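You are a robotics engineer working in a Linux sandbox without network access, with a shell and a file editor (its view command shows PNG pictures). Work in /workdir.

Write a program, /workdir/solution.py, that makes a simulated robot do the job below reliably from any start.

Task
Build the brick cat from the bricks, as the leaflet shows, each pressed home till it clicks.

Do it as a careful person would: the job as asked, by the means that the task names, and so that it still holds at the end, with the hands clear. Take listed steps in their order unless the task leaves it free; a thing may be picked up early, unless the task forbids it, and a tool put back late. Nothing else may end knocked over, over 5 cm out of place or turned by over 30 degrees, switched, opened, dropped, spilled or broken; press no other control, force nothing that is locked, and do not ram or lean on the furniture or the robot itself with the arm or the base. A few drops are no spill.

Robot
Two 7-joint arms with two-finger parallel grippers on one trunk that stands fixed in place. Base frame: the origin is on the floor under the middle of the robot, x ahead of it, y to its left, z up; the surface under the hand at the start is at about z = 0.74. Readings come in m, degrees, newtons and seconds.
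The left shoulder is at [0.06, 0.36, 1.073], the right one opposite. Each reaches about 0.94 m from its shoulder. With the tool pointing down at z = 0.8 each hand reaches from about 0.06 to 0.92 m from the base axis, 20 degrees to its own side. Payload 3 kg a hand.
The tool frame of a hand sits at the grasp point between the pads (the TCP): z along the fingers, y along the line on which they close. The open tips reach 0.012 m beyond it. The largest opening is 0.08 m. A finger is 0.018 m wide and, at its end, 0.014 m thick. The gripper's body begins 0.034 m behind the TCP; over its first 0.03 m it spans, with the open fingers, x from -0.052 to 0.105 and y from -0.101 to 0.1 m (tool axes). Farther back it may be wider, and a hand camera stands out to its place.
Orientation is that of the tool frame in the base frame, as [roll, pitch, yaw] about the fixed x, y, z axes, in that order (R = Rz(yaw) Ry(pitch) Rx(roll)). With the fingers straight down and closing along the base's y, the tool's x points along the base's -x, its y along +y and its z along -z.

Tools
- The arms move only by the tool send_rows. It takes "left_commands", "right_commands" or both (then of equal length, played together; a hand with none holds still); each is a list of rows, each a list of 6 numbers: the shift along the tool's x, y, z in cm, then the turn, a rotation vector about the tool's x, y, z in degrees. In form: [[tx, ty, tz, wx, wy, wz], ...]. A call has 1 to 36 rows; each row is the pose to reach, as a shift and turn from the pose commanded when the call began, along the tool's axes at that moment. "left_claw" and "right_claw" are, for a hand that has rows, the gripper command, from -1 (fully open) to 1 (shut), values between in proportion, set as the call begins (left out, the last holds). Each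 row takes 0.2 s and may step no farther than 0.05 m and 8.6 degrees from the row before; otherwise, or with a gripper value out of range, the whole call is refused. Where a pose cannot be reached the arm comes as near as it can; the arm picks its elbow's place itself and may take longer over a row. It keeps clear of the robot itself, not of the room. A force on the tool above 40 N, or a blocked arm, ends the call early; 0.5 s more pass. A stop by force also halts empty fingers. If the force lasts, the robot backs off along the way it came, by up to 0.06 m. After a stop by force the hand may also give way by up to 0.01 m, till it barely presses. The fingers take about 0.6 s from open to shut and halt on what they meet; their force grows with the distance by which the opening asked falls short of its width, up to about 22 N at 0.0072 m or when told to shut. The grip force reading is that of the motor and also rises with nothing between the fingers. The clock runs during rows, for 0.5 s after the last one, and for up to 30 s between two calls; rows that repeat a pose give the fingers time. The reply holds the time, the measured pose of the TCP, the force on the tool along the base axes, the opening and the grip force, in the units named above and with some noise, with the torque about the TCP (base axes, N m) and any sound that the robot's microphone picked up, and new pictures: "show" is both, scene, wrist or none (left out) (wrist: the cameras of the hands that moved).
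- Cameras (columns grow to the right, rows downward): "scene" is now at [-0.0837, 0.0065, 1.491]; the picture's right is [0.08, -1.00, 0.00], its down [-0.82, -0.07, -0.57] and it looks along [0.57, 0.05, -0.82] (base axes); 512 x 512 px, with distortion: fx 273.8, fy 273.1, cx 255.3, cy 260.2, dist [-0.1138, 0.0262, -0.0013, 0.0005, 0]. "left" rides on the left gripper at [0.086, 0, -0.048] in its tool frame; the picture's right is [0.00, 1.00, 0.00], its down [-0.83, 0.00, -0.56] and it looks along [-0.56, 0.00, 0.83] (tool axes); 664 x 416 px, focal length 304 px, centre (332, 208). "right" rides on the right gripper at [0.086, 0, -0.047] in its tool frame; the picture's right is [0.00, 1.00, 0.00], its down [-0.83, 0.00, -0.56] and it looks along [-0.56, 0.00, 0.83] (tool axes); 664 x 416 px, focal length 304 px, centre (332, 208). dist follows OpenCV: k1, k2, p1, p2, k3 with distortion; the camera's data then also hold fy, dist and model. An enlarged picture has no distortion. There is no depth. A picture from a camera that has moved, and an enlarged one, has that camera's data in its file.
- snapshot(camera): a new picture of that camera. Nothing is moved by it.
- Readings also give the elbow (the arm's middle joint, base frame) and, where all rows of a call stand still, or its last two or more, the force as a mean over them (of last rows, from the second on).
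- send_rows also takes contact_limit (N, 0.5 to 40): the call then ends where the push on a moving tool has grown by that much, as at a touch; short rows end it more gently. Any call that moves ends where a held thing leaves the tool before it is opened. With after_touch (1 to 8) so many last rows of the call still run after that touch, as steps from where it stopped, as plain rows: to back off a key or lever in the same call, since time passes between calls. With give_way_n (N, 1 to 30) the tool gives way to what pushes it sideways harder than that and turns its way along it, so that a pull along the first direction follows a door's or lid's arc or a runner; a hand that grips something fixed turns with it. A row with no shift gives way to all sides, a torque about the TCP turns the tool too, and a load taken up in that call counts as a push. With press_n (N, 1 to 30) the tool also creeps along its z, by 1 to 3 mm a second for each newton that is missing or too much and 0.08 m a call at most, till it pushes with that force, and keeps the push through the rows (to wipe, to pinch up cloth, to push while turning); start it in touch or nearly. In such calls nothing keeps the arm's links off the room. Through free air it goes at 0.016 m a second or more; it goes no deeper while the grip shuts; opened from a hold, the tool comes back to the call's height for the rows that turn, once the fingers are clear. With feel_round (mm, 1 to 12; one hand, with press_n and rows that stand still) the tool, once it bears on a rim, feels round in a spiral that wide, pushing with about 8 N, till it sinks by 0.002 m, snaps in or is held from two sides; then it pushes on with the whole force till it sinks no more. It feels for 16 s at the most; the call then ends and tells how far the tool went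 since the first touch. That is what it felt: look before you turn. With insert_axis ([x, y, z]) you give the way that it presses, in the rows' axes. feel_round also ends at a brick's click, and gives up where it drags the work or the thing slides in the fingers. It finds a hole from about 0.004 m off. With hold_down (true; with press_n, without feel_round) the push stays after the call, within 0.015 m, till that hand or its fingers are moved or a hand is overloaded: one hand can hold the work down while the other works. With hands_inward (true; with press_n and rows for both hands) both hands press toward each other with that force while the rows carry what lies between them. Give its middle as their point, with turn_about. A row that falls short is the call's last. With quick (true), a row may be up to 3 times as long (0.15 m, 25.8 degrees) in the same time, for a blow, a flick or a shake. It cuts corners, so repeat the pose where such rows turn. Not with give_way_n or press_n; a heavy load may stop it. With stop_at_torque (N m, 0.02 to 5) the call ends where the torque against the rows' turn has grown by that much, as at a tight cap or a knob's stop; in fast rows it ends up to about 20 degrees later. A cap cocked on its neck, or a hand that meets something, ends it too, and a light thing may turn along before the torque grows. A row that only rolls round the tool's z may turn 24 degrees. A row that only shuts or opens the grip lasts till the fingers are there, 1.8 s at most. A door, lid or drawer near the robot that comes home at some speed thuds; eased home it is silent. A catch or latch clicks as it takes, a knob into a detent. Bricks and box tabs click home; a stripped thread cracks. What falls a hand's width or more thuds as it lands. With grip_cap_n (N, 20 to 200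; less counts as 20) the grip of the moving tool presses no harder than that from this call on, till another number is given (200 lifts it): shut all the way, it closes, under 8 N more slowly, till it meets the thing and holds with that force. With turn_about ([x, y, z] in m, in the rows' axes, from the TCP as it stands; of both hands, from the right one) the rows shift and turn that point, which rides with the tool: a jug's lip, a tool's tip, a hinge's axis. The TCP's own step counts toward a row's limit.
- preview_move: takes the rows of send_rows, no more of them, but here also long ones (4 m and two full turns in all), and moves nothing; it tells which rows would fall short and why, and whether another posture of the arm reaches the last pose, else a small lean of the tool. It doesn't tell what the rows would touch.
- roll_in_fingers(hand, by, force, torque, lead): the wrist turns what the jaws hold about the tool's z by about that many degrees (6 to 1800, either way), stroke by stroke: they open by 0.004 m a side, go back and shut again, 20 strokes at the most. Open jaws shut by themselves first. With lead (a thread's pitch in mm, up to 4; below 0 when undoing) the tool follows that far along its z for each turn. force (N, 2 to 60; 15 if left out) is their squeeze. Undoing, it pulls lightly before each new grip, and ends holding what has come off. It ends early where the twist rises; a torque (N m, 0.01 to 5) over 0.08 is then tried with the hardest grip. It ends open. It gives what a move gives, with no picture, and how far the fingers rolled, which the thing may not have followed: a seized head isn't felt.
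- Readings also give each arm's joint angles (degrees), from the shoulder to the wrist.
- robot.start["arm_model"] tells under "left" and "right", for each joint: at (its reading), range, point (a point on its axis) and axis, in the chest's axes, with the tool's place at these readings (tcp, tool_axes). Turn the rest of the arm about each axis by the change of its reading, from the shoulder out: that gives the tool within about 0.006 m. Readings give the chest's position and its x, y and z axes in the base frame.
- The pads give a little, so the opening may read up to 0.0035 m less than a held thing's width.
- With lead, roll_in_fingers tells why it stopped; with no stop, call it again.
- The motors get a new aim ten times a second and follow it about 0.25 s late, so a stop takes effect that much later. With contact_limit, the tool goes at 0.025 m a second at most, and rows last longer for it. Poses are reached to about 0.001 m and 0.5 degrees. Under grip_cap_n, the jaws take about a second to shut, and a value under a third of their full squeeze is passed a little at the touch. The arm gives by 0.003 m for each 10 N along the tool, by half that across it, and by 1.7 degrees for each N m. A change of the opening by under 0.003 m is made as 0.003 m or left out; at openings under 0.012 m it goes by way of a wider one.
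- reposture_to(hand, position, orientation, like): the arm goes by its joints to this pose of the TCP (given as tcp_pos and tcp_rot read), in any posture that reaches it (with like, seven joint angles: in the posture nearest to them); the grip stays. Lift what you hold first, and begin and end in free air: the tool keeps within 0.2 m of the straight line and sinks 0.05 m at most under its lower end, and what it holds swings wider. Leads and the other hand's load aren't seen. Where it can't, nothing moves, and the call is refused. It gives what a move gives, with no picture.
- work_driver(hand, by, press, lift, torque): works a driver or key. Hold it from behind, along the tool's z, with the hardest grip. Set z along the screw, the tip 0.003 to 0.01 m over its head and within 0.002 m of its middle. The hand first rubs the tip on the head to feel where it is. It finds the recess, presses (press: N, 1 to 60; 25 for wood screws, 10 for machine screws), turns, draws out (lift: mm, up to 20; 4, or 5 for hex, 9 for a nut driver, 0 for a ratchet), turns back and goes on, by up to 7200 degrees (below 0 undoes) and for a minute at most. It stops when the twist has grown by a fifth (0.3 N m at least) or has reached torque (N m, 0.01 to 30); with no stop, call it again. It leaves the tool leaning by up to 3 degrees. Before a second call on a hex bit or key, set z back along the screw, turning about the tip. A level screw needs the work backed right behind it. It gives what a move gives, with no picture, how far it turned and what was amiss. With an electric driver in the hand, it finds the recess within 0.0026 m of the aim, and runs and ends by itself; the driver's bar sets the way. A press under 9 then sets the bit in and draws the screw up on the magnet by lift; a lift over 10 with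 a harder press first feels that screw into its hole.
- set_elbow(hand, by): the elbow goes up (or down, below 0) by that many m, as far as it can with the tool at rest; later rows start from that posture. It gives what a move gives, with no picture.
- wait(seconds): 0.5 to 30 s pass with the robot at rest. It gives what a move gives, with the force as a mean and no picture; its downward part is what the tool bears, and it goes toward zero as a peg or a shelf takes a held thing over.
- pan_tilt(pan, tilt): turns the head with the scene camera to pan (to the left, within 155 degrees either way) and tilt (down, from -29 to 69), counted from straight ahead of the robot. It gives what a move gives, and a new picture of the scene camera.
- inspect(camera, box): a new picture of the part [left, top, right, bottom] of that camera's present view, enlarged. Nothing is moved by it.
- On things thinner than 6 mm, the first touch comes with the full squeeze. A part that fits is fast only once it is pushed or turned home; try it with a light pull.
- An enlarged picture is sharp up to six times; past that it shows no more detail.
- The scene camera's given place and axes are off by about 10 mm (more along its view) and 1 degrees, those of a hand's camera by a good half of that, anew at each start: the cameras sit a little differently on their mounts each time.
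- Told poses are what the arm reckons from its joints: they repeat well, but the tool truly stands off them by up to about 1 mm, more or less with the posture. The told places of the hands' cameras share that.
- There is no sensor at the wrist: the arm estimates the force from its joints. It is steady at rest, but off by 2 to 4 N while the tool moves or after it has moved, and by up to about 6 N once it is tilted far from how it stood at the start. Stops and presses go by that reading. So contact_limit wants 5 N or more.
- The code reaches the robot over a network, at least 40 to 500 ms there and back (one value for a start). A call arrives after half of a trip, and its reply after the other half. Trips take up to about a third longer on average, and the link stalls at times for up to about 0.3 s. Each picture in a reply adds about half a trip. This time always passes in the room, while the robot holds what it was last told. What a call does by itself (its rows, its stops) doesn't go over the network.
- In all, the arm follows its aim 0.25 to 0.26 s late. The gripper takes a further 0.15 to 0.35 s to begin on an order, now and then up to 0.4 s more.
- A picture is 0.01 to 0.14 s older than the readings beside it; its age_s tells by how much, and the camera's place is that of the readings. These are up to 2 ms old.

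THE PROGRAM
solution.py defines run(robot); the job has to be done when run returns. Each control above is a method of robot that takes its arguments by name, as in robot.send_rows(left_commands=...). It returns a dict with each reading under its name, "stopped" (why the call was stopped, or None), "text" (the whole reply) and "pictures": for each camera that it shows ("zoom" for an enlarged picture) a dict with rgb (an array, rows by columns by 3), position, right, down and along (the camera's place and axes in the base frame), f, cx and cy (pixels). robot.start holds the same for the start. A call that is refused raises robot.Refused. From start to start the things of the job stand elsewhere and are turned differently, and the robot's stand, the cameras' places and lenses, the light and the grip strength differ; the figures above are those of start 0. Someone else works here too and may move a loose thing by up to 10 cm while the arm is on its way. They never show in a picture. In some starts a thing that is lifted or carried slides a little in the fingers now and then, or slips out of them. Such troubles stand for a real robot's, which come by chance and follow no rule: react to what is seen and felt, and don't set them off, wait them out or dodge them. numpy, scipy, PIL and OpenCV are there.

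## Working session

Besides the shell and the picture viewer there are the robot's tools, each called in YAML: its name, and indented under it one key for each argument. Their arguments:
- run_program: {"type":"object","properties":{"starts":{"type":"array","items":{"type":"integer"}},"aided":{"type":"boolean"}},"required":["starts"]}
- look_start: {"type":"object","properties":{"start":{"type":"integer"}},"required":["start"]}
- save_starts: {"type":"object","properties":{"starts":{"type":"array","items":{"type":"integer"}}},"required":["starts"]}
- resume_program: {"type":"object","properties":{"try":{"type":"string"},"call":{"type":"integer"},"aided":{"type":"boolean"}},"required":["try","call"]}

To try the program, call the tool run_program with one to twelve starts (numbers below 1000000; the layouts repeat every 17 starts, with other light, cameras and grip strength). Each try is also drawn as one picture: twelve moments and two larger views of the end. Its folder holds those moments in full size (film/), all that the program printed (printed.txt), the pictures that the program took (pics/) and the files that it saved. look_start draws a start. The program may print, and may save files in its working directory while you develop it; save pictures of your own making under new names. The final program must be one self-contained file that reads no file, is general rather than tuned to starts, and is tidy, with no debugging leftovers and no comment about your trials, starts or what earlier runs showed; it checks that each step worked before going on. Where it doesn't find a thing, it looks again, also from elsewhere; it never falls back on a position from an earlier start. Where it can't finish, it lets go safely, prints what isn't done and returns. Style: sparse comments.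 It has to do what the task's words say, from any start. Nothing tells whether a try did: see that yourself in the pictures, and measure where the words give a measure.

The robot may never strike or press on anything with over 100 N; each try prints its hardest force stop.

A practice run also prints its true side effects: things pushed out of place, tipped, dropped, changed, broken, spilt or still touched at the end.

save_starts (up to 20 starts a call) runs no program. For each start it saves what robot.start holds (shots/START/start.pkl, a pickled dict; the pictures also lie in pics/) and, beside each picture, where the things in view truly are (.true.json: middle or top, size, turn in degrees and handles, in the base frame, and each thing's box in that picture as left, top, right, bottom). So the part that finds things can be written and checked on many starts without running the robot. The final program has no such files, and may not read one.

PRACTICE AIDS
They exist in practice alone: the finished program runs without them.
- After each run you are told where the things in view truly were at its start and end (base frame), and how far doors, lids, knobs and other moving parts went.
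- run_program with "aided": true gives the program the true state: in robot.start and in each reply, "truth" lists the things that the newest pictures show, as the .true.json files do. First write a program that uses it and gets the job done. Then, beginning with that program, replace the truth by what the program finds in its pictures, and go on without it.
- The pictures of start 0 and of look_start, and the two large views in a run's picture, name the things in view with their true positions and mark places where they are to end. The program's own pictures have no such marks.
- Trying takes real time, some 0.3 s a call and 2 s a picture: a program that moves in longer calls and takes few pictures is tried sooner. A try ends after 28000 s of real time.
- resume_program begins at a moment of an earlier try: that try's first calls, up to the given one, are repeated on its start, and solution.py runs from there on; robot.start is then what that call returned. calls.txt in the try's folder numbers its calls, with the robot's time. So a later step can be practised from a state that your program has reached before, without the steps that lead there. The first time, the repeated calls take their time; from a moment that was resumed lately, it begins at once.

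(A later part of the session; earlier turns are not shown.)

```bash
cd /workdir; cat src/a_head.py src/b_parts.py src/c_view.py
```

```text
"""Builds the brick cat of the leaflet with two arms and their hand cameras."""
import functools
import itertools
from dataclasses import dataclass

import cv2
import numpy as np
from scipy.optimize import least_squares
from scipy.spatial import ConvexHull
from scipy.spatial.transform import Rotation

MM = 1e-3
UP = np.array([0.0, 0.0, 1.0])
SIDE = {"left": 1, "right": -1}


# ---------------------------------------------------------------- frames

def rotation(vector):
    """Rotation matrix of a rotation vector in degrees."""
    return cv2.Rodrigues(np.radians(np.asarray(vector, float)))[0]


def turn_of(matrix):
    return Rotation.from_matrix(matrix[:3, :3]).as_rotvec(degrees=True)


def frame(place=(0, 0, 0), axes=np.eye(3)):
    out = np.eye(4)
    out[:3, :3], out[:3, 3] = axes, place
    return out


def flat(x, y, z, yaw=0.0):
    return frame((x, y, z), rotation((0, 0, yaw)))


def nudge(step):
    """Frame of a shift in mm and a turn in degrees."""
    return frame(np.asarray(step[:3]) * MM, rotation(step[3:]))


def inverse(pose):
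    return frame(-pose[:3, :3].T @ pose[:3, 3], pose[:3, :3].T)


def apply(pose, points):
    return np.asarray(points) @ pose[:3, :3].T + pose[:3, 3]


def shifted(pose, by):
    return frame(pose[:3, 3] + by, pose[:3, :3])


def raised(pose, height):
    return shifted(pose, height * UP)


def backed(tool, distance):
    return tool @ frame((0, 0, -distance))


def yaw_of(pose):
    return float(np.degrees(np.arctan2(pose[1, 0], pose[0, 0])))


def wrap(angle, period=360.0):
    return (angle + period / 2) % period - period / 2


def norm(vector):
    return float(np.linalg.norm(vector))


def tool_axes(heading, lean=0.0):
    """Fingers down, the camera looking toward the heading; a lean swings the tips that way."""
    return rotation((0, 0, heading)) @ rotation((0, -lean, 0)) @ np.diag([-1.0, 1.0, -1.0])


# ---------------------------------------------------------------- parts and leaflet

PITCH, BRICK, PLATE = 16 * MM, 19.2 * MM, 6.4 * MM
PLAY = 0.25 * MM
STUD_HEIGHT, STUD_RADIUS, STUD_BORE = 4.2 * MM, 4.6 * MM, 2.9 * MM
SLOPE_LIP = 6.4 * MM


class Solid:
    """A convex body, given by its corners."""

    def __init__(self, corners):
        self.corners = np.array(corners, float)
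        planes = ConvexHull(self.corners).equations
        self.planes = planes[np.unique(planes.round(5) + 0.0, axis=0, return_index=True)[1]]

    def distance(self, points):
        """At most the distance of each point from the body; below zero inside it."""
        return (points @ self.planes[:, :3].T + self.planes[:, 3]).max(axis=-1)

    def hides(self, points, eye, margin=-0.2 * MM):
        height = points @ self.planes[:, :3].T + self.planes[:, 3] - margin
        rate = (eye - points) @ self.planes[:, :3].T
        crossing = -height / np.where(np.abs(rate) < 1e-12, 1e-12, rate)
        enter = np.where(rate < -1e-12, crossing, 0).max(axis=1)
        leave = np.where(rate >= -1e-12, crossing, 1).min(axis=1)
        return enter < leave

    def edges(self):
        on = np.abs(self.corners @ self.planes[:, :3].T + self.planes[:, 3]) < 1e-6
        return [(self.corners[i], self.corners[j])
                for i, j in itertools.combinations(range(len(on)), 2) if (on[i] & on[j]).sum() >= 2]


def box(xs, ys, zs):
    return Solid(list(itertools.product(xs, ys, zs)))


def along_edges(edges, spacing):
    """Points on straight edges, with the edges' directions."""
    points, ways = [], []
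    for a, b in edges:
        count = max(2, round(norm(b - a) / spacing))
        points.append(a + np.outer((np.arange(count) + 0.5) / count, b - a))
        ways.append(np.tile((b - a) / norm(b - a), (count, 1)))
    return np.vstack(points), np.vstack(ways)


class Shape:
    """A kind of part. Its frame lies in the middle of its underside, x along its length."""

    def __init__(self, name, colour, length, width, height, studs=True, sloped=False):
        self.name, self.colour, self.height, self.sloped = name, colour, height, sloped
        self.size = np.array([length * PITCH - 2 * PLAY, width * PITCH - 2 * PLAY, height])
        self.period = 360 if sloped else 90 if length == width else 180
        x, y = self.size[:2] / 2
        top = [(-x, height), (0, height), (x, SLOPE_LIP)] if sloped else [(-x, height), (x, height)]
        self.solid = Solid([(a, b, c) for a, c in top + [(-x, 0), (x, 0)] for b in (-y, y)])
        cells = itertools.product(np.arange(1 if sloped else length) - (length - 1) / 2,
                                  np.arange(width) - (width - 1) / 2)
        self.studs = PITCH * np.array(list(cells) if studs else []).reshape(-1, 2)
        self.top = height + STUD_HEIGHT * studs
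        self.hull = Solid(np.vstack([self.solid.corners] + [
            box(a + STUD_RADIUS * np.array([-1, 1]), b + STUD_RADIUS * np.array([-1, 1]), [height, self.top]).corners
            for a, b in self.studs]))
        self.points, self.ways = self._outline()
        self.skin = np.vstack([self.solid.corners, self.points[::2]])
        self.inner = np.array(list(itertools.product(*(np.arange(-a + 4 * MM, a, 7.8 * MM) for a in (x, y)), [3 * MM])))

    def _outline(self):
        points, ways = map(lambda a: [a], along_edges(self.solid.edges(), 1.6 * MM))
        for radius, count in ((STUD_RADIUS, 16), (STUD_BORE, 14)):
            angle = (np.arange(count) + 0.5) * 2 * np.pi / count
            out = np.c_[np.cos(angle), np.sin(angle), np.zeros(count)]
            for stud in self.studs:
                points.append(np.r_[stud, self.top] + radius * out)
                ways.append(np.cross(UP, out))
        return np.vstack(points), np.vstack(ways)

    def hides(self, points, eye):
        hidden = self.solid.hides(points, eye)
        if len(self.studs):
            ray = eye - points
            rise = np.where(np.abs(ray[:, 2]) < 1e-9, 1e-9, ray[:, 2])
            ends = (np.array([[self.height], [self.top - 0.1 * MM]]) - points[:, 2]) / rise
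            first, last = np.clip(np.sort(ends, axis=0), 0, 1)[:, :, None]
            offset = self.studs - points[:, None, :2]
            level = ray[:, None, :2]
            nearest = np.clip((offset * level).sum(2) / ((level ** 2).sum(2) + 1e-12), first, last)
            miss = np.linalg.norm(offset - nearest[:, :, None] * level, axis=2)
            hidden |= ((miss < STUD_RADIUS + 0.3 * MM) & (last > first)).any(axis=1)
        return hidden


BASE = Shape("green base plate", "green", 8, 4, PLATE)
WHITE_2X2 = Shape("white 2x2 brick", "white", 2, 2, BRICK)
WHITE_1X2 = Shape("white 1x2 brick", "white", 2, 1, BRICK)
ORANGE_2X6 = Shape("orange 2x6 brick", "orange", 6, 2, BRICK)
ORANGE_2X4 = Shape("orange 2x4 brick", "orange", 4, 2, BRICK)
ORANGE_2X3 = Shape("orange 2x3 brick", "orange", 3, 2, BRICK)
RED_PLATE = Shape("red 2x2 plate", "red", 2, 2, PLATE)
BROWN_1X2 = Shape("brown 1x2 brick", "brown", 2, 1, BRICK)
BROWN_SLOPE = Shape("brown sloped brick", "brown", 2, 1, BRICK, sloped=True)
PINK_TILE = Shape("pink tile", "pink", 2, 1, PLATE, studs=False)

LOOSE_SHAPES = [WHITE_2X2, WHITE_1X2, ORANGE_2X6, ORANGE_2X4, ORANGE_2X3, RED_PLATE, BROWN_1X2, BROWN_SLOPE, PINK_TILE]

# The leaflet's steps: studs toward the nose and sideways from the plate's middle, height in plates, turn.
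CAT = [(shape, flat(ahead * PITCH, aside * PITCH, level * PLATE, turn)) for shape, ahead, aside, level, turn in (
    (WHITE_2X2, 2, 0, 1, 0), (WHITE_2X2, -2, 0, 1, 0),
    (ORANGE_2X6, 0, 0, 4, 0),
    (ORANGE_2X4, -1, 0, 7, 0), (WHITE_2X2, 2, 0, 7, 0),
    (RED_PLATE, 2, 0, 10, 0),
    (BROWN_1X2, -2.5, 0, 10, 90),
    (ORANGE_2X3, 2.5, 0, 11, 0), (WHITE_1X2, -2.5, 0, 13, 90),
    (ORANGE_2X4, 2, 0, 14, 90),
    (PINK_TILE, 3.5, 0, 14, 90),
    (BROWN_SLOPE, 2, 1.5, 17, 0), (BROWN_SLOPE, 2, -1.5, 17, 0))]

LEAFLET_WIDTH, LEAFLET_DEPTH, LEAFLET_HEIGHT = 0.42, 0.193, 0.265


class Leaflet:
    """The folded card. Its printed face leans back from y = 0 and shows a grid of pictures."""

    def __init__(self):
        half, ridge = LEAFLET_WIDTH / 2, np.array([0, LEAFLET_DEPTH / 2, LEAFLET_HEIGHT])
        self.hull = Solid([(x, y, z) for x in (-half, half) for _, y, z in (0 * ridge, ridge, (0, LEAFLET_DEPTH, 0))])
        self.hides = self.hull.hides

        def at(across, up):
            return np.array([across * half, 0, 0]) + up * ridge
        lines = [(at(a, 0), at(a, 1)) for a in (-1, 1)] + [(at(-1, u), at(1, u)) for u in (0, 1)]
        lines += [(at(a, 0.03), at(a, 0.89)) for a in (-0.48, 0, 0.48)]
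        lines += [(at(-0.96, u), at(0.96, u)) for u in (0.03, 0.325, 0.61, 0.895)]
        self.points, self.ways = along_edges(lines, 6 * MM)
        self.skin = np.array([at(a, u) for a in np.linspace(-1, 1, 61) for u in np.linspace(0, 1, 41)])
        self.skin[:, 1] -= 5 * MM


LEAFLET = Leaflet()

TIP = 12 * MM


HAND = [Solid([(x * side, y, z) for side in (-1, 1) for y in (-0.102, 0.102) for x, z in ((0.025, -0.034), (0.033, -0.1))]),
        box((-0.052, 0), (-0.02, 0.02), (-0.1, -0.036)),
        box((0, 0.105), (-0.024, 0.024), (-0.1, -0.034)),
        box((-0.07, 0.07), (-0.102, 0.102), (-0.3, -0.1))]


@functools.cache
def _finger_solids(opening, grow):
    solids = []
    for side in (-1, 1):
        def level(z, half, inner, outer):
            return [(x * (half + grow) * MM, side * (opening / 2 + y) * MM, z * MM)
                    for x in (-1, 1) for y in (inner, outer + grow)]
        solids.append(Solid(level(TIP / MM + grow, 9, 0, 14) + level(-7, 9, 0, 17)))
        solids.append(Solid(level(-6, 9.5, 4, 18) + level(-34, 11, 6, 30)))
    return solids


def finger_solids(opening, grow=0.0):
    """Pads and shanks of both fingers in the tool frame, grown on all but their gripping side."""
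    return _finger_solids(round(opening / MM), grow / MM)


# ---------------------------------------------------------------- pictures and model fitting

def told_camera(picture):
    axes = np.c_[picture["right"], picture["down"], picture["along"]]
    return frame(picture["position"], Rotation.from_matrix(axes).as_matrix())


class View:
    """One picture of a hand's camera, with the pose of that hand and the fingers that stand in view."""

    def __init__(self, picture, tool, mount, opening):
        self.tool, self.camera = tool, tool @ mount
        self.fingers = [(solid, tool) for solid in finger_solids(opening, 1.5 * MM)]
        self.focal, self.centre = picture["f"], np.array([picture["cx"], picture["cy"]]) - 0.5
        self.rgb = np.asarray(picture["rgb"], np.float32)
        self.size = np.array(self.rgb.shape[1::-1])
        self.smooth = cv2.GaussianBlur(self.rgb, (0, 0), 0.7)
        self._edge_maps = {}

    def colours(self):
        return colour_masks(self)

    def pixels(self, local):
        """Pixels of points given in the camera's own frame."""
        return local[..., :2] / np.maximum(local[..., 2:], 5 * MM) * self.focal + self.centre

    def project(self, points):
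        return self.pixels(apply(inverse(self.camera), points))

    def inside(self, pixels, border=3):
        return ((pixels >= border) & (pixels < self.size - border)).all(axis=-1)

    def hidden(self, points, blockers):
        hidden = np.zeros(len(points), bool)
        for shape, at in itertools.chain(blockers, self.fingers):
            back = inverse(at)
            hidden[~hidden] = shape.hides(apply(back, points[~hidden]), apply(back, self.camera[:3, 3]))
        return hidden

    def on_level(self, pixels, z):
        rays = np.c_[(np.atleast_2d(pixels) - self.centre) / self.focal, np.ones(len(np.atleast_2d(pixels)))]
        rays = rays @ self.camera[:3, :3].T
        return self.camera[:3, 3] + rays * (z - self.camera[2, 3]) / np.minimum(rays[:, 2:], -1e-3)

    def normals(self, local, ways):
        run = self.pixels(local + 0.1 * MM * ways) - self.pixels(local)
        run /= np.linalg.norm(run, axis=-1, keepdims=True) + 1e-12
        return np.stack([-run[..., 1], run[..., 0]], axis=-1)

    def edge_map(self, spread):
        """Edge strength, levelled against the local contrast, with twice the edge's angle as its phase."""
        spread = round(2 ** (round(2 * np.log2(max(spread, 0.5))) / 2), 2)
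        if spread not in self._edge_maps:
            image = cv2.GaussianBlur(self.smooth, (0, 0), max(0.3, 0.3 * spread))
            gx, gy = (cv2.Scharr(image, cv2.CV_32F, *order) / 32 for order in ((1, 0), (0, 1)))
            power = (gx * gx + gy * gy).sum(axis=2)
            level = 0.5 * power + cv2.GaussianBlur(power, (0, 0), 2 + spread) + 2.5 * np.median(power) + 0.5
            parts = np.dstack([(gx * gx - gy * gy).sum(axis=2) / level, 2 * (gx * gy).sum(axis=2) / level])
            parts = cv2.GaussianBlur(parts, (0, 0), 0.6 * spread)
            parts[[0, -1]] = parts[:, [0, -1]] = 0
            self._edge_maps[spread] = parts[..., 0] + 1j * parts[..., 1]
        return self._edge_maps[spread]

    def support(self, local, normals, spread):
        """How well the picture's edges bear out each model point, from about -1 to 1."""
        at = np.clip(np.rint(self.pixels(local)), 0, self.size - 1).astype(int)
        phase = (normals[..., 0] - 1j * normals[..., 1]) ** 2
        return (self.edge_map(spread)[at[..., 1], at[..., 0]] * phase).real

    def find_edges(self, pixels, normals, reach):
        """The offset along each normal to the likeliest edge, and how distinct that edge is."""
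        steps = np.arange(-np.ceil(2.5 * reach) - 2, np.ceil(2.5 * reach) + 2.1, 0.5, dtype=np.float32)
        profile = 0
        for aside in (-1.2, 0, 1.2):
            at = (pixels + aside * normals[:, ::-1] * (1, -1))[:, None] + steps[:, None] * normals[:, None]
            profile = profile + cv2.remap(self.smooth, at.astype(np.float32), None, cv2.INTER_LINEAR,
                                          borderMode=cv2.BORDER_REPLICATE) / 3
        slope = np.linalg.norm(profile[:, 2:] - profile[:, :-2], axis=2)
        mid, before, after, steps = slope[:, 1:-1], slope[:, :-2], slope[:, 2:], steps[2:-2]
        strength = mid / (mid + 0.5 * mid.max(axis=1, keepdims=True) + 4)
        merit = strength * np.exp(-0.5 * (steps / reach) ** 2) * ((mid >= before) & (mid > after))
        best = (np.arange(len(mid)), merit.argmax(axis=1))
        bend = np.minimum(before[best] - 2 * mid[best] + after[best], -1e-6)
        offset = steps[best[1]] + 0.5 * np.clip(0.5 * (before[best] - after[best]) / bend, -0.5, 0.5)
        return offset, (merit[best] > 0) * mid[best] ** 2 / (mid[best] ** 2 + 36)


class Sighting:
    """The edges of a body that one picture should show. Bodies are lists of (shape, pose)."""

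    def __init__(self, view, body, pose, blockers=()):
        self.view = view
        points = np.vstack([apply(at, shape.points) for shape, at in body])
        ways = np.vstack([shape.ways @ at[:3, :3].T for shape, at in body])
        world, eye = apply(pose, points), view.camera[:3, 3]
        seen = view.inside(view.project(world))
        seen[seen] = ~view.hidden(world[seen], [(shape, pose @ at) for shape, at in body] + list(blockers))
        self.points, self.ways = points[seen], ways[seen]
        self.scale = view.focal * MM / max(norm(world[seen].mean(axis=0) - eye), 0.02) if seen.any() else 1.0

    def scores(self, poses, spread, most=None):
        """Mean edge support for each of many poses of the body in the base frame; spread in mm."""
        if not len(self.points):
            return np.zeros(len(poses))
        pick = np.linspace(0, len(self.points) - 1, min(most or len(self.points), len(self.points))).astype(int)
        points, ways = self.points[pick].astype(np.float32), self.ways[pick].astype(np.float32)
        poses = (inverse(self.view.camera) @ np.asarray(poses)).astype(np.float32)
        out = []
        for chunk in np.array_split(poses, len(poses) // 500 + 1):
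            axes = chunk[:, :3, :3].transpose(0, 2, 1)
            local = points @ axes + chunk[:, None, :3, 3]
            normals = self.view.normals(local, ways @ axes)
            out.append(self.view.support(local, normals, spread * self.scale).mean(axis=1))
        return np.concatenate(out)

    def score(self, pose):
        return float(self.scores([pose], 0.25)[0])


def fit(sightings, placer, sigmas, reaches=(0.9, 0.6, 0.4, 0.3, 0.2, 0.2)):
    """Moves models onto the pictures' edges.

    placer(x) gives each sighting's body in its camera's frame, sigmas how far each x may stray
    from zero, and reaches how far (mm) each round searches. Returns x and its standard errors.
    """
    sigmas = np.asarray(sigmas, float)
    x, normal = np.zeros(len(sigmas)), np.diag(sigmas ** -2.0)
    for reach in reaches:
        poses = placer(x)
        varied = [placer(x + 0.01 * unit) for unit in np.eye(len(x))]
        normal, pull = np.diag(sigmas ** -2.0), -x / sigmas ** 2
        for i, sight in enumerate(sightings):
            if len(sight.points) < 5:
                continue
            view, local = sight.view, apply(poses[i], sight.points)
            pixels, normals = view.pixels(local), view.normals(local, sight.ways @ poses[i][:3, :3].T)
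            within = max(reach * sight.scale, 0.8)
            offset, weight = view.find_edges(pixels, normals, within)
            weight = weight * view.inside(pixels) / (1 + (offset / within) ** 2) ** 2
            weight /= 1.0 + (0.3 * sight.scale) ** 2
            rates = np.stack([((view.pixels(apply(other[i], sight.points)) - pixels) * normals).sum(axis=1)
                              for other in varied], axis=1) / 0.01
            normal += rates.T @ (rates * weight[:, None])
            pull += rates.T @ (offset * weight)
        x += np.linalg.solve(normal, pull)
    return x, np.sqrt(np.diag(np.linalg.inv(normal)))


def spread_of(*ranges):
    """All combinations of the values from -limit to limit, for each (limit, step)."""
    axes = [np.arange(-round(limit / step), round(limit / step) + 1.0) * step for limit, step in ranges]
    return np.stack(np.meshgrid(*axes, indexing="ij"), axis=-1).reshape(-1, len(axes))


def slid(pose, moves):
    """The pose slid by each row of (x mm, y mm, z mm, yaw) along the base axes."""
    out = np.tile(pose, (len(moves), 1, 1))
    out[:, :3, :3] = Rotation.from_euler("z", moves[:, 3:], degrees=True).as_matrix() @ pose[:3, :3]
    out[:, :3, 3] += moves[:, :3] * MM
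    return out
```

```bash
cd /workdir; cat src/h_build.py
```

```text
# ---------------------------------------------------------------- building

SIGHT_HEIGHT, HOVER_HEIGHT = 36 * MM, STUD_HEIGHT + 2.2 * MM
BASE_SHIFT = 0.042


def studs_under(step):
    """The studs that the part of this step goes onto, in the plate's frame."""
    shape, at = CAT[step]
    studs = np.array([apply(there, (*stud, other.top)) for other, there in alone(BASE) + CAT[:step] for stud in other.studs])
    return studs[shape.solid.distance(apply(inverse(at), studs)) < 0]


def click_force(step):
    return 4 + 2.6 * len(studs_under(step))


def squared(held):
    """A part's pose in the tool frame once the jaws have turned it to lie flat against them."""
    across = held[:3, np.abs(held[1, :3]).argmax()]
    turn = Rotation.align_vectors([(0, np.sign(across[1]), 0)], [across])[0].as_matrix()
    return frame(held[:3, 3], turn @ held[:3, :3])


class Builder(Bench):
    def pick(self, arm, piece, grip):
        self.travel(arm, backed(piece.pose @ grip.tool, 0.085), grip.opening)
        if piece.shape is BASE:
            piece.pose = self.watch_base(arm, [arm.look()])
        else:
            self.take_stock(arm, arm.look(), [(middle - 0.1, middle + 0.1) for middle in piece.place[:2]])
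            if piece not in self.loose:
                raise Trouble(f"the {piece.shape.name} is no longer where it was")
        arm.go(backed(piece.pose @ grip.tool, 0.031))
        pose, score, _ = settle(arm.look(), alone(piece.shape), piece.pose, self.things(piece))
        if score < 0.27 or norm((pose - piece.pose)[:3, 3]) > 2.5 * MM:
            raise Trouble(f"the {piece.shape.name} has moved")
        piece.pose, tool = pose, pose @ grip.tool
        if self.room(piece).clearance(tool, grip.opening) < 0.3 * MM:
            raise Trouble(f"there is no room for the fingers at the {piece.shape.name}")
        if piece.shape.height < BRICK:
            arm.go(backed(tool, 4 * MM), step=0.005, contact_limit=8)
            if not arm.move(backed(tool, -5 * MM), step=0.8 * MM, contact_limit=5):
                tool[2, 3] = max(arm.tool[2, 3] + 0.8 * MM, tool[2, 3] - 3 * MM)
            arm.go(raised(tool, 2 * MM), tool, step=MM)
        else:
            arm.go(tool, step=0.005, contact_limit=8)
        arm.set_opening(0)
        if not grip.width - 4.5 * MM < arm.opening < grip.opening - 7 * MM:
            arm.set_opening(grip.opening)
            raise Trouble(f"the fingers did not close well on the {piece.shape.name}")
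        held = inverse(arm.tool) @ piece.pose @ grip.tool @ inverse(grip.closed)
        held[1, 3] = 0
        arm.held, arm.width = Piece(piece.shape, squared(held)), max(grip.width, arm.opening)
        self.loose = [other for other in self.loose if other is not piece]
        arm.go(raised(arm.tool, 3 * MM if piece.shape is BASE else 0.02), step=0.01)

    def check_grip(self, arm):
        if arm.opening < 0.6 * arm.width:
            shape, arm.held = arm.held.shape, None
            raise Trouble(f"the {shape.name} slipped out of the fingers")

    def watch_held(self, arm):
        """Measures how the part sits in the fingers. Returns the pictures."""
        self.check_grip(arm)
        held, view = arm.held, arm.look()
        body, pose = alone(held.shape), arm.tool @ held.pose
        views = [view, arm.zoom(view, apply(pose, 1.35 * (held.shape.hull.corners - 0.01 * UP) + 0.01 * UP))]
        for far, step, turn, turn_step in ((9, 1, 24, 3), (1.2, 0.4, 3, 1)):
            moves = [nudge((x, 0, z, 0, pitch, 0)) for x, z, pitch in spread_of((far, step), (far, step), (turn, turn_step))]
            poses = arm.tool @ np.array(moves) @ inverse(arm.tool) @ pose
            pose = poses[Sighting(view, body, pose).scores(poses, 0.7 * step, 150).argmax()]
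        pose = inverse(arm.tool) @ refine(views, body, pose, (), (2, 2, 2, 2, 2, 2))[0]
        pitch = turn_of(pose @ inverse(held.pose))[1]
        length = np.ptp(apply(held.pose, held.shape.solid.corners)[:, 0])
        axes = rotation((0, pitch * (abs(np.radians(pitch)) * length > 1.2 * MM), 0)) @ held.pose[:3, :3]
        pose, score = refine(views, body, arm.tool @ frame(pose[:3, 3], axes), (), (2, 2, 2, 0.05, 0.05, 0.05))
        if score < 0.2:
            raise Trouble(f"the {held.shape.name} sits badly in the fingers")
        held.pose = inverse(arm.tool) @ pose
        return views

    def watch_base(self, arm, views, deep=0):
        """Measures where the cat stands, as this arm's camera sees it."""
        blockers = [(piece.shape, piece.pose) for piece in self.loose]
        blockers += [(arm.held.shape, arm.tool @ arm.held.pose)] if arm.held else []
        pose = search(views[0], self.cat(), self.base, blockers, ((5, 1, 3, 1),), deep)
        pose, score = refine(views, self.cat(), pose, blockers, (3, 3, 2, 0.02, 0.02, 2))
        if score < 0.25:
            raise Trouble("the cat is not where it was")
        self.base = flat(*pose[:2, 3], self.table, yaw_of(pose))
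        return pose

    def set_down(self, arm, goal):
        """Puts what the hand holds on the table."""
        tool = goal @ inverse(arm.held.pose)
        self.travel(arm, raised(tool, 0.035))
        self.check_grip(arm)
        if arm.move(raised(tool, 6 * MM), step=0.005, contact_limit=6):
            arm.move(raised(tool, -3 * MM), step=MM, contact_limit=5)
        self.check_grip(arm)
        self.loose.append(Piece(arm.held.shape, goal))
        self.let_go(arm)

    def let_go(self, arm):
        arm.set_opening(min(arm.width + RELEASE, FULL_OPENING))
        arm.held = None
        arm.move(backed(arm.tool, 0.04), step=0.015)

    def way_in(self, at):
        """The sideways gap to keep on the way down, from a part that stands right beside the new one."""
        shape = CAT[self.done][0]
        for other, there in CAT[:self.done]:
            if abs(there[2, 3] - at[2, 3]) < MM and Room(0, [(other, there)]).gap(shape, at) < 2 * MM:
                return self.base[:3, :3] @ (at - there)[:3, 3] * 2 * MM / norm((at - there)[:3, 3])
        return np.zeros(3)

    def sight(self, arm, at, deep=0):
        """The tool pose at which the held part would be home, and whether the cat hangs above the table."""
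        taken = arm.held.pose
        seen = self.watch_base(arm, self.watch_held(arm), deep)
        home = seen @ at @ inverse(arm.held.pose)
        # One camera judges depth poorly; unless the part has slid, the heights known from taking it are better.
        ray = arm.tool[:3, :3] @ (arm.held.pose - arm.mount)[:3, 3]
        moved = arm.tool[:3, :3] @ (arm.held.pose - taken)[:3, 3]
        trust = 0.75 * np.exp(-(norm(np.cross(moved, ray)) / norm(ray) / (0.9 * MM)) ** 2)
        height = seen[2, 3] - self.table
        return shifted(home, -trust * np.clip(height - moved[2], -2 * MM, 2 * MM) * ray / ray[2]), height > 2.5 * MM

    def attach(self, arm, at):
        """Lines the held part up over its studs and presses it home; after a miss, at the likeliest place left."""
        shape, force = arm.held.shape, click_force(self.done)
        self.travel(arm, raised(self.base @ at @ inverse(arm.held.pose), SIGHT_HEIGHT))
        home, _ = self.sight(arm, at)
        if arm.slack(home) < -2 * MM or self.room().clearance(home, arm.width + RELEASE) < -0.5 * MM:
            raise Trouble(f"the {shape.name} cannot be set on as it is held")
        aside = shifted(home, self.way_in(at))
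        arm.go(raised(aside, 0.03), hold=0)
        arm.go(raised(aside, HOVER_HEIGHT + 3 * MM), step=0.005, contact_limit=8)
        offsets = MM * spread_of((3, 0.3), (3, 0.3), (0, 1))
        odds = np.exp(-0.5 * (offsets ** 2).sum(axis=1) / (0.8 * MM) ** 2)
        for _ in range(9):
            arm.hover(raised(shifted(home, offsets[odds.argmax()]), HOVER_HEIGHT))
            self.check_grip(arm)
            if self.press(arm, home, force):
                break
            touch = arm.tool
            arm.go(raised(arm.tool, 8 * MM), step=0.003, hold=2)
            home, caught = self.sight(arm, at, deep=9)
            if caught:
                self.press(arm, touch, min(1.25 * force, 30))
                break
            odds *= 1 - 0.85 * np.exp(-0.5 * ((offsets - (touch - home)[:3, 3])[:, :2] ** 2).sum(axis=1) / (0.6 * MM) ** 2)
        else:
            raise Trouble(f"the {shape.name} does not go onto its studs")
        self.done += 1
        self.let_go(arm)

    def press(self, arm, home, force):
        """Presses lightly, then fully, and rocks a part that is down without a click. Returns whether it clicked."""
        before = arm.clicks
        arm.push(7, slant=0, rows=10)
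        touch = arm.tool[2, 3]
        if arm.clicks <= before:
            arm.push(force)
        if arm.clicks <= before and arm.tool[2, 3] < max(touch - MM, home[2, 3] + 2 * MM):
            arm.push(min(1.2 * force, 30))
            if arm.clicks <= before:
                arm.rock(force)
        clicked = arm.clicks > before
        arm.ease_off()
        return clicked

    def open_joints(self):
        return self.done - sum(arm.clicks for arm in self.arms)

    def firm_up(self):
        """Presses on the cat's topmost parts with shut fingers, the newest first, while a joint is heard to be open."""
        for step in range(self.done)[::-1]:
            shape, at = CAT[step]
            middle = studs_under(step).mean(axis=0)
            spot = np.r_[middle[:2], at[2, 3] + shape.top + TIP]
            if shape.sloped:
                spot[:2] = apply(at, (*shape.studs[0], 0))[:2]
            tools = [self.base @ frame(spot + shift, tool_axes(heading)) for heading in (0, 90, 180, 270)
                     for shift in MM * spread_of((4, 4), (4, 4), (0, 1))]
            room = self.room()
            cost, arm, tool = min(((strain(arm, room, raised(tool, 5 * MM), 0) + norm(tool[:3, 3] - apply(self.base, spot)) / MM,
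                                    arm, tool) for arm in self.arms for tool in tools), key=lambda choice: choice[0])
            if self.open_joints() > 0 and cost < np.inf:
                planned = self.base
                self.travel(arm, raised(tool, 0.05), 0)
                tool = self.watch_base(arm, [arm.look()]) @ inverse(planned) @ tool
                arm.go(raised(tool, 6 * MM), step=0.005, contact_limit=8)
                arm.push(7, slant=0, rows=10)
                arm.push(min(1.2 * click_force(step), 30))
                arm.ease_off()
                arm.go(raised(arm.tool, 0.03), step=0.015)

    def next_piece(self, shape, among):
        """Of like parts the one nearest to the cat goes first, before the cat can get in its way."""
        return min((piece for piece in among if piece.shape is shape), default=None,
                   key=lambda piece: norm(piece.place - self.base[:3, 3]))

    def plan_step(self, piece, step, base, others):
        things = self.fixtures(base, step) + [(other.shape, other.pose) for other in others if other is not piece]
        return plan_move(self.arms, piece, turns_of(piece.shape, base @ CAT[step][1]), Room(self.table, things))

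    def free_spots(self, shape, near, base, but=None):
        """Poses on the table, nearest first, that are well clear of everything and in easy reach."""
        room = Room(self.table, self.things(but) + self.fixtures(base, len(CAT)))
        places = [np.array([x, side * y]) for x in np.arange(0.58, 0.79, 0.02) for y in np.arange(0.12, 0.37, 0.02)
                  for side in SIDE.values()]
        for place in sorted(places, key=lambda place: norm(place - near[:2, 3])):
            for turn in (0, 30, -30, 60, -60, 90):
                spot = flat(*place, self.table, yaw_of(near) + turn)
                if room.gap(shape, spot) > 0.027:
                    yield spot

    def bring_out(self, piece, step, base):
        """Moves a part that cannot go straight onto the cat to a spot from which it can; or a part that blocks it."""
        others = [other for other in self.loose if other is not piece]
        spots = (spot for spot in self.free_spots(piece.shape, piece.pose, base, piece)
                 if (onward := self.plan_step(Piece(piece.shape, spot), step, base, others)) and onward.cost < 8)
        spots = list(itertools.islice(spots, 5))
        plan = plan_move(self.arms, piece, spots, self.room(piece), slanted=True)
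        if not plan and (unhindered := plan_move(self.arms, piece, spots, Room(self.table, self.fixtures()), True)):
            tool = piece.pose @ unhindered.grip.tool
            piece = min(others, key=lambda other: Room(0, [(other.shape, other.pose)]).clearance(tool, unhindered.grip.opening))
            spots = (spot for spot in self.free_spots(piece.shape, piece.pose, base) if norm((spot - tool)[:2, 3]) > 0.14)
            plan = plan_move(self.arms, piece, list(itertools.islice(spots, 10)), self.room(piece), slanted=True)
        if not plan:
            raise Trouble(f"the {piece.shape.name} cannot be reached")
        self.pick(plan.arm, piece, plan.grip)
        self.set_down(plan.arm, plan.goal)

    def building_site(self):
        """Where the plate should lie for both hands to reach all of the cat: here, or a little nearer."""
        def slack(shift):
            tools = [frame(apply(self.base, at[:3, 3]) + shift + 0.018 * UP, tool_axes(0)) for _, at in CAT]
            return min(arm.slack(tool) for arm in self.arms for tool in tools)

        shifts = sorted(spread_of((BASE_SHIFT, 0.007), (BASE_SHIFT, 0.007), (0, 1)), key=norm)
        if slack(shifts[0]) > 11 * MM:
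            return self.base
        return shifted(self.base, max((s for s in shifts if norm(s) <= BASE_SHIFT), key=lambda s: min(slack(s), 0.022)))

    def in_the_way(self, site):
        """The first part that the plate or the growing cat would cut off, or that lies out of reach; with its step."""
        left = list(self.loose)
        plate = Room(self.table, [(BASE, site)])
        for step in range(self.done, len(CAT)):
            if piece := self.next_piece(CAT[step][0], left):
                if plate.gap(piece.shape, piece.pose) < 8 * MM * (site is not self.base) or \
                        not self.plan_step(piece, step, site, left):
                    return piece, step
                left.remove(piece)

    def shift_base(self, site):
        piece = Piece(BASE, self.base)
        plan = plan_move(self.arms, piece, [site], self.room(piece), slanted=True)
        if not plan:
            raise Trouble("the base plate cannot be moved nearer")
        arm = plan.arm
        self.pick(arm, piece, plan.grip)
        arm.go(raised(site @ inverse(arm.held.pose), 2 * MM), step=0.004, contact_limit=8)
        arm.move(raised(arm.tool, -4 * MM), step=0.8 * MM, contact_limit=5)
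        self.base = site
        self.let_go(arm)

    def prepare(self):
        site = self.building_site()
        for _ in range(10):
            if not (blocked := self.in_the_way(site)):
                break
            self.bring_out(*blocked, site)
        if site is not self.base:
            self.shift_base(site)

    def add_next(self):
        shape = CAT[self.done][0]
        if not self.next_piece(shape, self.loose):
            self.survey()
        if not (piece := self.next_piece(shape, self.loose)):
            raise Trouble(f"the {shape.name} is not to be seen")
        if not (plan := self.plan_step(piece, self.done, self.base, self.loose)):
            return self.bring_out(piece, self.done, self.base)
        at, open_before = inverse(self.base) @ plan.goal, self.open_joints()
        self.pick(plan.arm, piece, plan.grip)
        self.attach(plan.arm, at)
        if self.open_joints() > max(0, open_before):
            self.firm_up()

    def free_hands(self):
        """Puts whatever a hand still holds back on the table."""
        for arm in self.arms:
            if arm.held and arm.opening < 0.6 * arm.width:
                arm.held = None
            if arm.held and arm.held.shape is BASE:
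                self.let_go(arm)
            if arm.held:
                piece = Piece(arm.held.shape, arm.tool @ arm.held.pose)
                for spot in self.free_spots(piece.shape, piece.pose, self.base):
                    if strain(arm, self.room(), spot @ inverse(arm.held.pose), arm.width + RELEASE) < 3:
                        self.set_down(arm, spot)
                        break
                else:
                    raise Trouble(f"there is no room to put down the {piece.shape.name}")

    def find_cat(self):
        for arm, view in self.lookouts():
            blockers = [(piece.shape, piece.pose) for piece in self.loose]
            if (pose := find_base(view, self.cat(), self.table, blockers, last=self.base)) is not None:
                self.base = flat(*pose[:2, 3], self.table, yaw_of(pose))
                return self.take_stock(arm, view)
        raise Trouble("the cat is not to be seen")

    def work(self):
        if not self.calibrated:
            self.get_bearings()
        else:
            self.free_hands()
            self.find_cat()
        if self.missing():
            self.survey()
        self.prepare()
        while self.done < len(CAT):
            self.add_next()

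    def park(self):
        for arm in self.arms:
            self.travel(arm, arm.home)


def run(robot):
    builder = Builder(robot)
    setbacks = []
    while setbacks.count(builder.done) < 8:
        try:
            builder.work()
            break
        except (Trouble, robot.Refused) as trouble:
            print(f"Step {builder.done + 1}: {trouble}.")
            setbacks.append(builder.done)
    try:
        builder.free_hands()
        builder.park()
    except (Trouble, robot.Refused) as trouble:
        print(f"While clearing the hands: {trouble}.")
    if builder.done < len(CAT):
        print("Not done: still to be put on are " + ", ".join(shape.name for shape in builder.wanted()) + ".")
    else:
        print("The cat is built.")
```

```bash
cd /workdir; cat src/d_find.py src/e_arm.py
```

```text
# ---------------------------------------------------------------- finding things

WORK_AREA = ((0.45, 1.02), (-0.5, 0.55))
NOSE_HEADING = -90


@dataclass(eq=False)
class Piece:
    shape: Shape
    pose: np.ndarray
    score: float = 0.0
    weight: float = 0.0

    @property
    def place(self):
        return self.pose[:3, 3]

    def matches(self, other):
        turn = wrap(yaw_of(self.pose) - yaw_of(other.pose), self.shape.period)
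        return self.shape is other.shape and norm(self.place - other.place) < 4 * MM and abs(turn) < 8

    def overlaps(self, other, by=2 * MM):
        return any(a.shape.hull.distance(apply(inverse(a.pose) @ b.pose, b.shape.inner)).min() < -by
                   for a, b in ((self, other), (other, self)))


def colour_masks(view):
    red, green, blue = cv2.GaussianBlur(view.rgb, (0, 0), 1.2).transpose(2, 0, 1)
    total = red + green + blue + 18
    warmth, tint = (red - blue) / total, (green - (red + blue) / 2) / total
    masks = {"green": tint > 0.11,
             "red": (warmth > 0.17) & (-tint > 0.32 * warmth),
             "orange": (warmth > 0.15) & (-tint <= 0.32 * warmth) & (tint < 0.08),
             "pink": (tint < -0.012) & (warmth <= 0.22) & (-tint > 0.45 * warmth) & (warmth > -0.03) & (total > 150)}
    masks["white"] = ~np.any(list(masks.values()), axis=0) & (warmth > -0.045)
    masks["brown"] = masks["orange"] | (masks["white"] & (total < 120))
    return masks


def silhouette(view, shape, pose, grow=0):
    mask = np.zeros(view.rgb.shape[:2], np.uint8)
    outline = cv2.convexHull(np.clip(view.project(apply(pose, shape.hull.corners)), -3000, 3000).astype(np.int32))
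    cv2.fillConvexPoly(mask, outline, 1)
    if grow:
        cv2.polylines(mask, [outline], True, 1, 2 * int(grow) + 1)
    return mask > 0


def has_colour(view, shape, pose):
    inside = silhouette(view, shape, pose)
    if inside.sum() < 30:
        return False
    share = view.colours[shape.colour][inside].mean()
    if shape.colour in ("white", "brown"):
        around = silhouette(view, shape, pose, 0.6 * np.sqrt(inside.sum())) & ~inside
        light = view.rgb.mean(axis=2)
        pale = np.percentile(light[inside], 70) > 0.72 * np.median(light[around])
        plain = view.colours["orange"][inside].mean() < 0.45
        return share > 0.25 and (pale and plain) == (shape.colour == "white")
    return share > 0.25


def alone(shape):
    return [(shape, np.eye(4))]


def search(view, body, pose, blockers, stages, deep=0):
    """The best match near the pose. Stages are (mm, step, degrees, step); deep is how far off the camera may be."""
    for far, step, turn, turn_step in stages:
        moves = spread_of((far, step), (far, step), (min(deep, 3 * far), 3 * step), (turn, turn_step))
        ray = pose[:3, 3] - view.camera[:3, 3]
        moves[:, :2] += moves[:, 2:3] * ray[:2] / ray[2]
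        poses = slid(pose, moves)
        pose = poses[Sighting(view, body, pose, blockers).scores(poses, 0.7 * step, 200).argmax()]
    return pose


def settle(view, body, pose, blockers=(), stages=((3, 1, 6, 2),)):
    """Finds a body that stands on the table near the pose. Returns its pose, score and number of edge points."""
    pose = search(view, body, pose, blockers, stages)
    sight, back = Sighting(view, body, pose, blockers), inverse(view.camera)
    x, _ = fit([sight], lambda x: [back @ slid(pose, x[None])[0]], (3, 3, 0.3, 5), (0.8, 0.5, 0.3, 0.3))
    found = slid(pose, x[None])[0]
    return shifted(found, -x[2] * MM * UP), sight.score(found), len(sight.points)


def refine(views, body, pose, blockers, sigmas):
    """Fits all six ways in which a body may be off. Returns its pose and score."""
    sights = [Sighting(view, body, pose, blockers) for view in views]
    backs = [inverse(view.camera) @ pose for view in views]
    x, _ = fit(sights, lambda x: [back @ nudge(x) for back in backs], sigmas)
    return pose @ nudge(x), max(sight.score(pose @ nudge(x)) for sight in sights)


def in_full_view(view, piece, blockers):
    """Whether the piece and a strip round it are to be seen."""
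    half = piece.shape.size[:2] / 2 + 6 * MM
    rim = apply(piece.pose, [(i * half[0], j * half[1], z) for i in (-1, 0, 1) for j in (-1, 0, 1)
                             for z in (0, piece.shape.top)])
    return view.inside(view.project(rim)).all() and not view.hidden(rim, blockers).any()


def stud_map(view, z, region, step):
    """How much each point of a level grid looks like the top of a stud."""
    xs, ys = (np.arange(low, high, step) for low, high in region)
    grid = np.stack([*np.meshgrid(xs, ys, indexing="ij"), np.full((len(xs), len(ys)), z)], axis=-1)
    pixels, back = view.project(grid), inverse(view.camera)
    at = np.clip(pixels, 0, view.size - 1).astype(int)
    spread = 0.35 * step * view.focal / max(view.camera[2, 3] - z, 0.05) / 1.2
    busy = cv2.blur(np.abs(view.edge_map(spread)), (7, 7))
    worth = view.inside(pixels) & (busy[at[..., 1], at[..., 0]] > 0.12)
    ring = BROWN_SLOPE.points[:, 2] > BRICK + MM
    points = (BROWN_SLOPE.points[ring] - (*BROWN_SLOPE.studs[0], BROWN_SLOPE.top))
    local = apply(back, grid[worth][:, None] + points).astype(np.float32)
    normals = view.normals(local, (BROWN_SLOPE.ways[ring] @ back[:3, :3].T).astype(np.float32))
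    out = np.zeros(grid.shape[:2], np.float32)
    out[worth] = view.support(local, normals, spread).mean(axis=1)
    return out


def peaks(image, size, least, most):
    tops = np.argwhere((image >= cv2.dilate(image, np.ones((size, size)))) & (image > least))
    return tops[np.argsort(-image[tuple(tops.T)])[:most]]


def stud_guesses(view, shapes, table, region, step=1.25 * MM):
    """Poses at which a shape's pattern of studs fits the picture."""
    maps = {top: cv2.dilate(stud_map(view, table + top, region, step), np.ones((2, 2)))
            for top in {shape.top for shape in shapes}}
    corner = np.array([region[0][0], region[1][0]])
    for shape in shapes:
        studs = maps[shape.top]
        spots = np.argwhere(studs > 0.12)
        if not len(spots):
            continue
        padded = np.pad(studs, 110)
        yaws = np.arange(0, min(shape.period, 180), min(12, 0.12 / norm(shape.size[:2] / 2)))
        best, best_yaw = np.zeros_like(studs), np.zeros_like(studs)
        for yaw in yaws if len(shape.studs) > 1 else [0]:
            offsets = shape.studs - shape.studs.mean(axis=0)
            offsets = np.rint(offsets @ rotation((0, 0, yaw))[:2, :2].T / step).astype(int)
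            total = sum(padded[110 + i:110 + i + studs.shape[0], 110 + j:110 + j + studs.shape[1]] for i, j in offsets)
            best_yaw[total > best], best = yaw, np.maximum(best, total)
        colour = cv2.blur(view.colours[shape.colour].astype(np.float32), (15, 15))
        tops = peaks(best / len(shape.studs), 9, 0.15, 400)
        places = np.c_[corner + (tops - 0.5) * step, np.full(len(tops), table + shape.height)]
        at = np.clip(view.project(places), 0, view.size - 1).astype(int)
        for top, place in itertools.compress(zip(tops, places), colour[at[:, 1], at[:, 0]] > 0.03):
            turns = np.arange(0, 360, 6) if shape.sloped else best_yaw[tuple(top)] + np.array([0, -5, 5, -10, 10])
            yield shape, [flat(*place[:2], table, yaw) @ flat(*-shape.studs.mean(axis=0), 0) for yaw in turns]


def colour_patches(view, colour, z, areas):
    """Rough poses of the patches of a colour at height z whose size in square mm lies within the limits."""
    mask = cv2.morphologyEx(view.colours[colour].astype(np.uint8), cv2.MORPH_OPEN, np.ones((3, 3)))
    mask = cv2.morphologyEx(mask, cv2.MORPH_CLOSE, np.ones((5, 5)))
    for outline in cv2.findContours(mask, cv2.RETR_EXTERNAL, cv2.CHAIN_APPROX_SIMPLE)[0]:
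        middle, sides, yaw = cv2.minAreaRect((view.on_level(outline[:, 0], z)[:, :2] / MM).astype(np.float32))
        if areas[0] < sides[0] * sides[1] < areas[1]:
            yield flat(*np.array(middle) * MM, z, yaw + 90 * (sides[0] < sides[1]))


def on_same_studs(piece, shapes):
    """The other readings of a piece's studs: other parts, or the same one a row further."""
    for shape, turn in itertools.product(shapes, (0, 90, 180, 270)):
        if shape.top == piece.shape.top and len(shape.studs) and turn < shape.period:
            studs = shape.studs @ rotation((0, 0, turn))[:2, :2].T
            shifts, shared = np.unique((piece.shape.studs[:, None] - studs).reshape(-1, 2).round(5) + 0.0,
                                       axis=0, return_counts=True)
            for shift in shifts[shared >= 0.66 * min(len(studs), len(piece.shape.studs))]:
                yield shape, piece.pose @ flat(*shift, 0, turn)


def find_pieces(view, shapes, table, region, known=(), likely=()):
    """All parts of these shapes that stand upright on the table. Known things are (shape, pose)."""
    def is_free(pose):
        inside = all(low < value < high for value, (low, high) in zip(pose[:3, 3], region))
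        return inside and not view.hidden(apply(pose, [(0, 0, 5 * MM), (0, 0, 15 * MM)]), known).all()

    def tried(guesses):
        for shape, pose, stages in guesses:
            pose, score, count = settle(view, alone(shape), pose, known, stages)
            if score > 0.3 and count > 0.3 * len(shape.points) and has_colour(view, shape, pose):
                yield Piece(shape, pose, score, (score - 0.22) * count)

    rough = list(likely)
    for shape, poses in stud_guesses(view, [shape for shape in shapes if len(shape.studs)], table, region):
        if is_free(poses[0]):
            sights = [Sighting(view, alone(shape), pose, known) for pose in poses[::10]]
            scores = np.concatenate([sight.scores(poses[10 * i:10 * i + 10], 0.8) for i, sight in enumerate(sights)])
            if scores.max() > 0.15:
                rough.append(Piece(shape, poses[scores.argmax()], scores.max()))
    rough.sort(key=lambda piece: -piece.score)
    guesses = [(shape, piece.pose, ((2, 1, 6, 3),)) for shape in shapes
               for piece in [piece for piece in rough if piece.shape is shape][:12]]
    if PINK_TILE in shapes:
        patches = [shifted(pose, -PLATE * UP) for pose in colour_patches(view, "pink", table + PLATE, (100, 3000))]
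        guesses += [(PINK_TILE, pose @ flat(0, 0, 0, turn), ((8, 2, 30, 6), (2, 1, 6, 3)))
                    for pose in patches if is_free(pose) for turn in (0, 60, 120)]
    found = sift(tried(guesses))
    others = [(shape, pose, ()) for piece in found for shape, pose in on_same_studs(piece, shapes)
              if Sighting(view, alone(shape), pose, known).scores([pose], 0.4)[0] > 0.5 * piece.score]
    return sift(found + list(tried(others)))


def sift(pieces):
    """Of pieces that take up the same room, keeps the one with the most evidence."""
    kept = []
    for piece in sorted(pieces, key=lambda piece: -piece.weight):
        if not any(piece.overlaps(other) for other in kept):
            kept.append(piece)
    return kept


def find_base(view, body, table, blockers=(), deep=0, last=None):
    """The pose of the base plate with what is built on it, wherever it lies in the view; or None."""
    patches = [pose @ flat(0, 0, -PLATE) for pose in colour_patches(view, "green", table + PLATE, (1500, 16000))
               if all(low < value < high for value, (low, high) in zip(pose[:3, 3], WORK_AREA))]
    best, most = None, 0.0
    for guess in [last] * (last is not None) + patches:
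        pose = search(view, alone(BASE), guess, blockers, ((18, 2, 12, 3), (2, 0.7, 2, 0.7)), deep)
        for turn, cell in itertools.product((0, 90, 180, 270)[:2 * len(body)], spread_of((2, 1), (2, 1), (0, 1))):
            moved = pose @ flat(*cell * PITCH, turn)
            sight = Sighting(view, body, moved, blockers)
            score = sight.scores([moved], 0.5)[0]
            if score > 0.33 and len(sight.points) > 300 and (weight := (score - 0.25) * len(sight.points)) > most:
                best, most = moved, weight
    if best is not None and len(body) == 1:
        return best @ flat(0, 0, 0, 180 * (abs(wrap(yaw_of(best) - NOSE_HEADING)) > 90))
    return best


def find_leaflet(views, table):
    """The pose of the leaflet, which faces the robot from behind the bricks, and how well it fits."""
    pose = flat(0.94, 0, table, -90)
    for far, wide, step, turn, turn_step in ((180, 280, 10, 36, 3), (12, 12, 3, 3, 1), (3, 3, 1, 1, 0.5)):
        poses = slid(pose, spread_of((far, step), (wide, step), (0, 1), (turn, turn_step)))
        scores = 0
        for view in views:
            sight = Sighting(view, alone(LEAFLET), pose)
            sight.points, sight.ways = LEAFLET.points, LEAFLET.ways
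            sight.scale = view.focal * MM / norm(pose[:3, 3] - view.camera[:3, 3])
            scores = scores + sight.scores(poses, 0.6 * step, 130 if step > 5 else None) / len(views)
        pose = poses[scores.argmax()]
    return pose, float(scores.max())


# ---------------------------------------------------------------- arms

class Trouble(Exception):
    """A step went otherwise than planned."""


ARM_SPAN, WRIST_OFFSET, WRIST_LENGTH, WRIST_TURN = 0.712, 0.088, 0.207, 156
FULL_OPENING = 0.08


class Arm:
    def __init__(self, robot, name):
        self.robot, self.name, self.side = robot, name, SIDE[name]
        self.shoulder = np.array(robot.start["chest position"]) + (0.06, 0.36 * self.side, 0)
        self.home = frame((0.46, 0.36 * self.side, 0.98), tool_axes(0))
        self.clicks = 0
        self.read(robot.start)
        self.mount = inverse(self.tool) @ told_camera(robot.snapshot(camera=name)["pictures"][name])
        self.held, self.width = None, 0.0

    def read(self, reply):
        axes = Rotation.from_euler("xyz", reply[f"{self.name}_tcp_rot"], degrees=True).as_matrix()
        self.tool = frame(reply[f"{self.name}_tcp_pos"], axes)
        self.opening = reply[f"{self.name}_opening"]
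        self.force = np.array(reply[f"{self.name}_wrist_force"])
        return self.listen(reply)

    def listen(self, reply):
        """Counts the joints that have clicked, less those that have popped open again."""
        sounds = str(reply.get("heard", ""))
        self.clicks += sounds.count("click") - sounds.count("pop")
        return reply

    def bearing(self, place):
        return np.degrees(np.arctan2(*(place - self.shoulder)[1::-1]))

    def coordinates(self, pose):
        """Place, tilt and heading, the heading counted so that the wrist never winds past its stop."""
        axis = np.cross(-UP, pose[:3, 2])
        tilt = axis * np.degrees(np.arctan2(norm(axis), -pose[2, 2])) / max(norm(axis), 1e-12)
        middle = self.bearing(pose[:3, 3]) - 45 * self.side
        heading = yaw_of(rotation(-tilt) @ pose[:3, :3] @ tool_axes(0))
        return np.r_[pose[:3, 3], tilt[:2], middle + wrap(heading - middle)]

    def between(self, start, end, step=0.04, turn=8.0):
        a, b = self.coordinates(start), self.coordinates(end)
        count = max(1, int(np.ceil(max(norm((b - a)[:3]) / step, norm((b - a)[3:]) / turn))))
        return [frame(c[:3], rotation((c[3], c[4], 0)) @ tool_axes(c[5])) for c in np.linspace(a, b, count + 1)[1:]]

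    def slack(self, pose):
        """How much farther the arm could stretch at this pose; below zero if the pose is out of reach."""
        if abs(self.coordinates(pose)[5] - self.bearing(pose[:3, 3]) + 45 * self.side) > WRIST_TURN:
            return -1.0
        shoulder = apply(inverse(pose), self.shoulder)
        return ARM_SPAN - np.hypot(norm(shoulder[:2]) - WRIST_OFFSET, shoulder[2] + WRIST_LENGTH)

    def send(self, rows, opening=None, **options):
        if opening is not None:
            options[f"{self.name}_claw"] = float(np.clip(1 - 2 * opening / FULL_OPENING, -1, 1))
        rows = [[float(value) for value in row] for row in rows]
        return self.read(self.robot.send_rows(**{f"{self.name}_commands": rows}, **options))

    def move(self, *way, step=0.04, hold=1, **options):
        """Goes through the poses in straight legs. Returns whether it was not stopped."""
        poses = [pose for leg in itertools.pairwise((self.tool, *way)) for pose in self.between(*leg, step)]
        for first in range(0, len(poses), 32):
            steps = inverse(self.tool) @ np.array(poses[first:first + 32])
            rows = [np.r_[100 * pose[:3, 3], turn_of(pose)] for pose in steps]
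            if self.send(rows + rows[-1:] * hold, **options)["stopped"]:
                return False
        return True

    def go(self, *way, **options):
        if not self.move(*way, **options) or norm((self.tool - way[-1])[:3, 3]) > 6 * MM:
            raise Trouble(f"the {self.name} hand was held up on its way")

    def hover(self, pose):
        """Comes down to a pose close by, and once more if it lands too far aside."""
        for _ in range(3):
            self.go(raised(pose, 3 * MM), pose, step=0.003, hold=2)
            if np.abs(self.tool - pose)[:2, 3].max() < 0.6 * MM:
                return

    def push(self, force, slant=0.2, rows=8):
        """Presses down. The arm gives outward under load, so the push is slanted inward."""
        way = self.tool[:3, :3].T @ rotation((0, 0, self.bearing(self.tool[:3, 3]))) @ (-slant, 0, -1)
        self.send(np.zeros((rows, 6)), press_n=force, insert_axis=(way / norm(way)).tolist())

    def rock(self, force):
        """Tilts the held part a little each way while pressing, until it clicks."""
        before, last = self.clicks, np.zeros(2)
        for tilt in np.array([(0.6, 0), (-0.6, 0), (0, 1), (0, -1), (1.2, 0), (-1.2, 0), (0, 0)]):
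            self.send([np.r_[0, 0, 0, tilt - last, 0]] * 4, press_n=force, turn_about=self.held.place.tolist())
            last = tilt
            if self.clicks > before:
                return

    def ease_off(self):
        self.push(3, rows=6)

    def set_opening(self, opening):
        self.send(np.zeros((3, 6)), opening)

    def look(self):
        picture = self.listen(self.robot.snapshot(camera=self.name))["pictures"][self.name]
        return View(picture, self.tool, self.mount, self.opening)

    def zoom(self, view, points):
        """An enlarged picture of the part of the present view that shows these points."""
        pixels = np.clip(view.project(points), 0, view.size)
        low, high = pixels.min(axis=0), pixels.max(axis=0)
        half = view.size * np.clip(((high - low) / view.size).max(), 0.17, 1) / 2
        middle = np.clip((low + high) / 2, half, view.size - half)
        reply = self.robot.inspect(camera=self.name, box=[round(edge) for edge in np.r_[middle - half, middle + half]])
        return View(self.listen(reply)["pictures"]["zoom"], self.tool, self.mount, self.opening)

    def facing(self, point, heading, lean, distance):
        """The tool pose that has the point in the middle of the picture."""
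        axes = tool_axes(heading, lean)
        return frame(point - axes @ apply(self.mount, (0, 0, distance)), axes)
```

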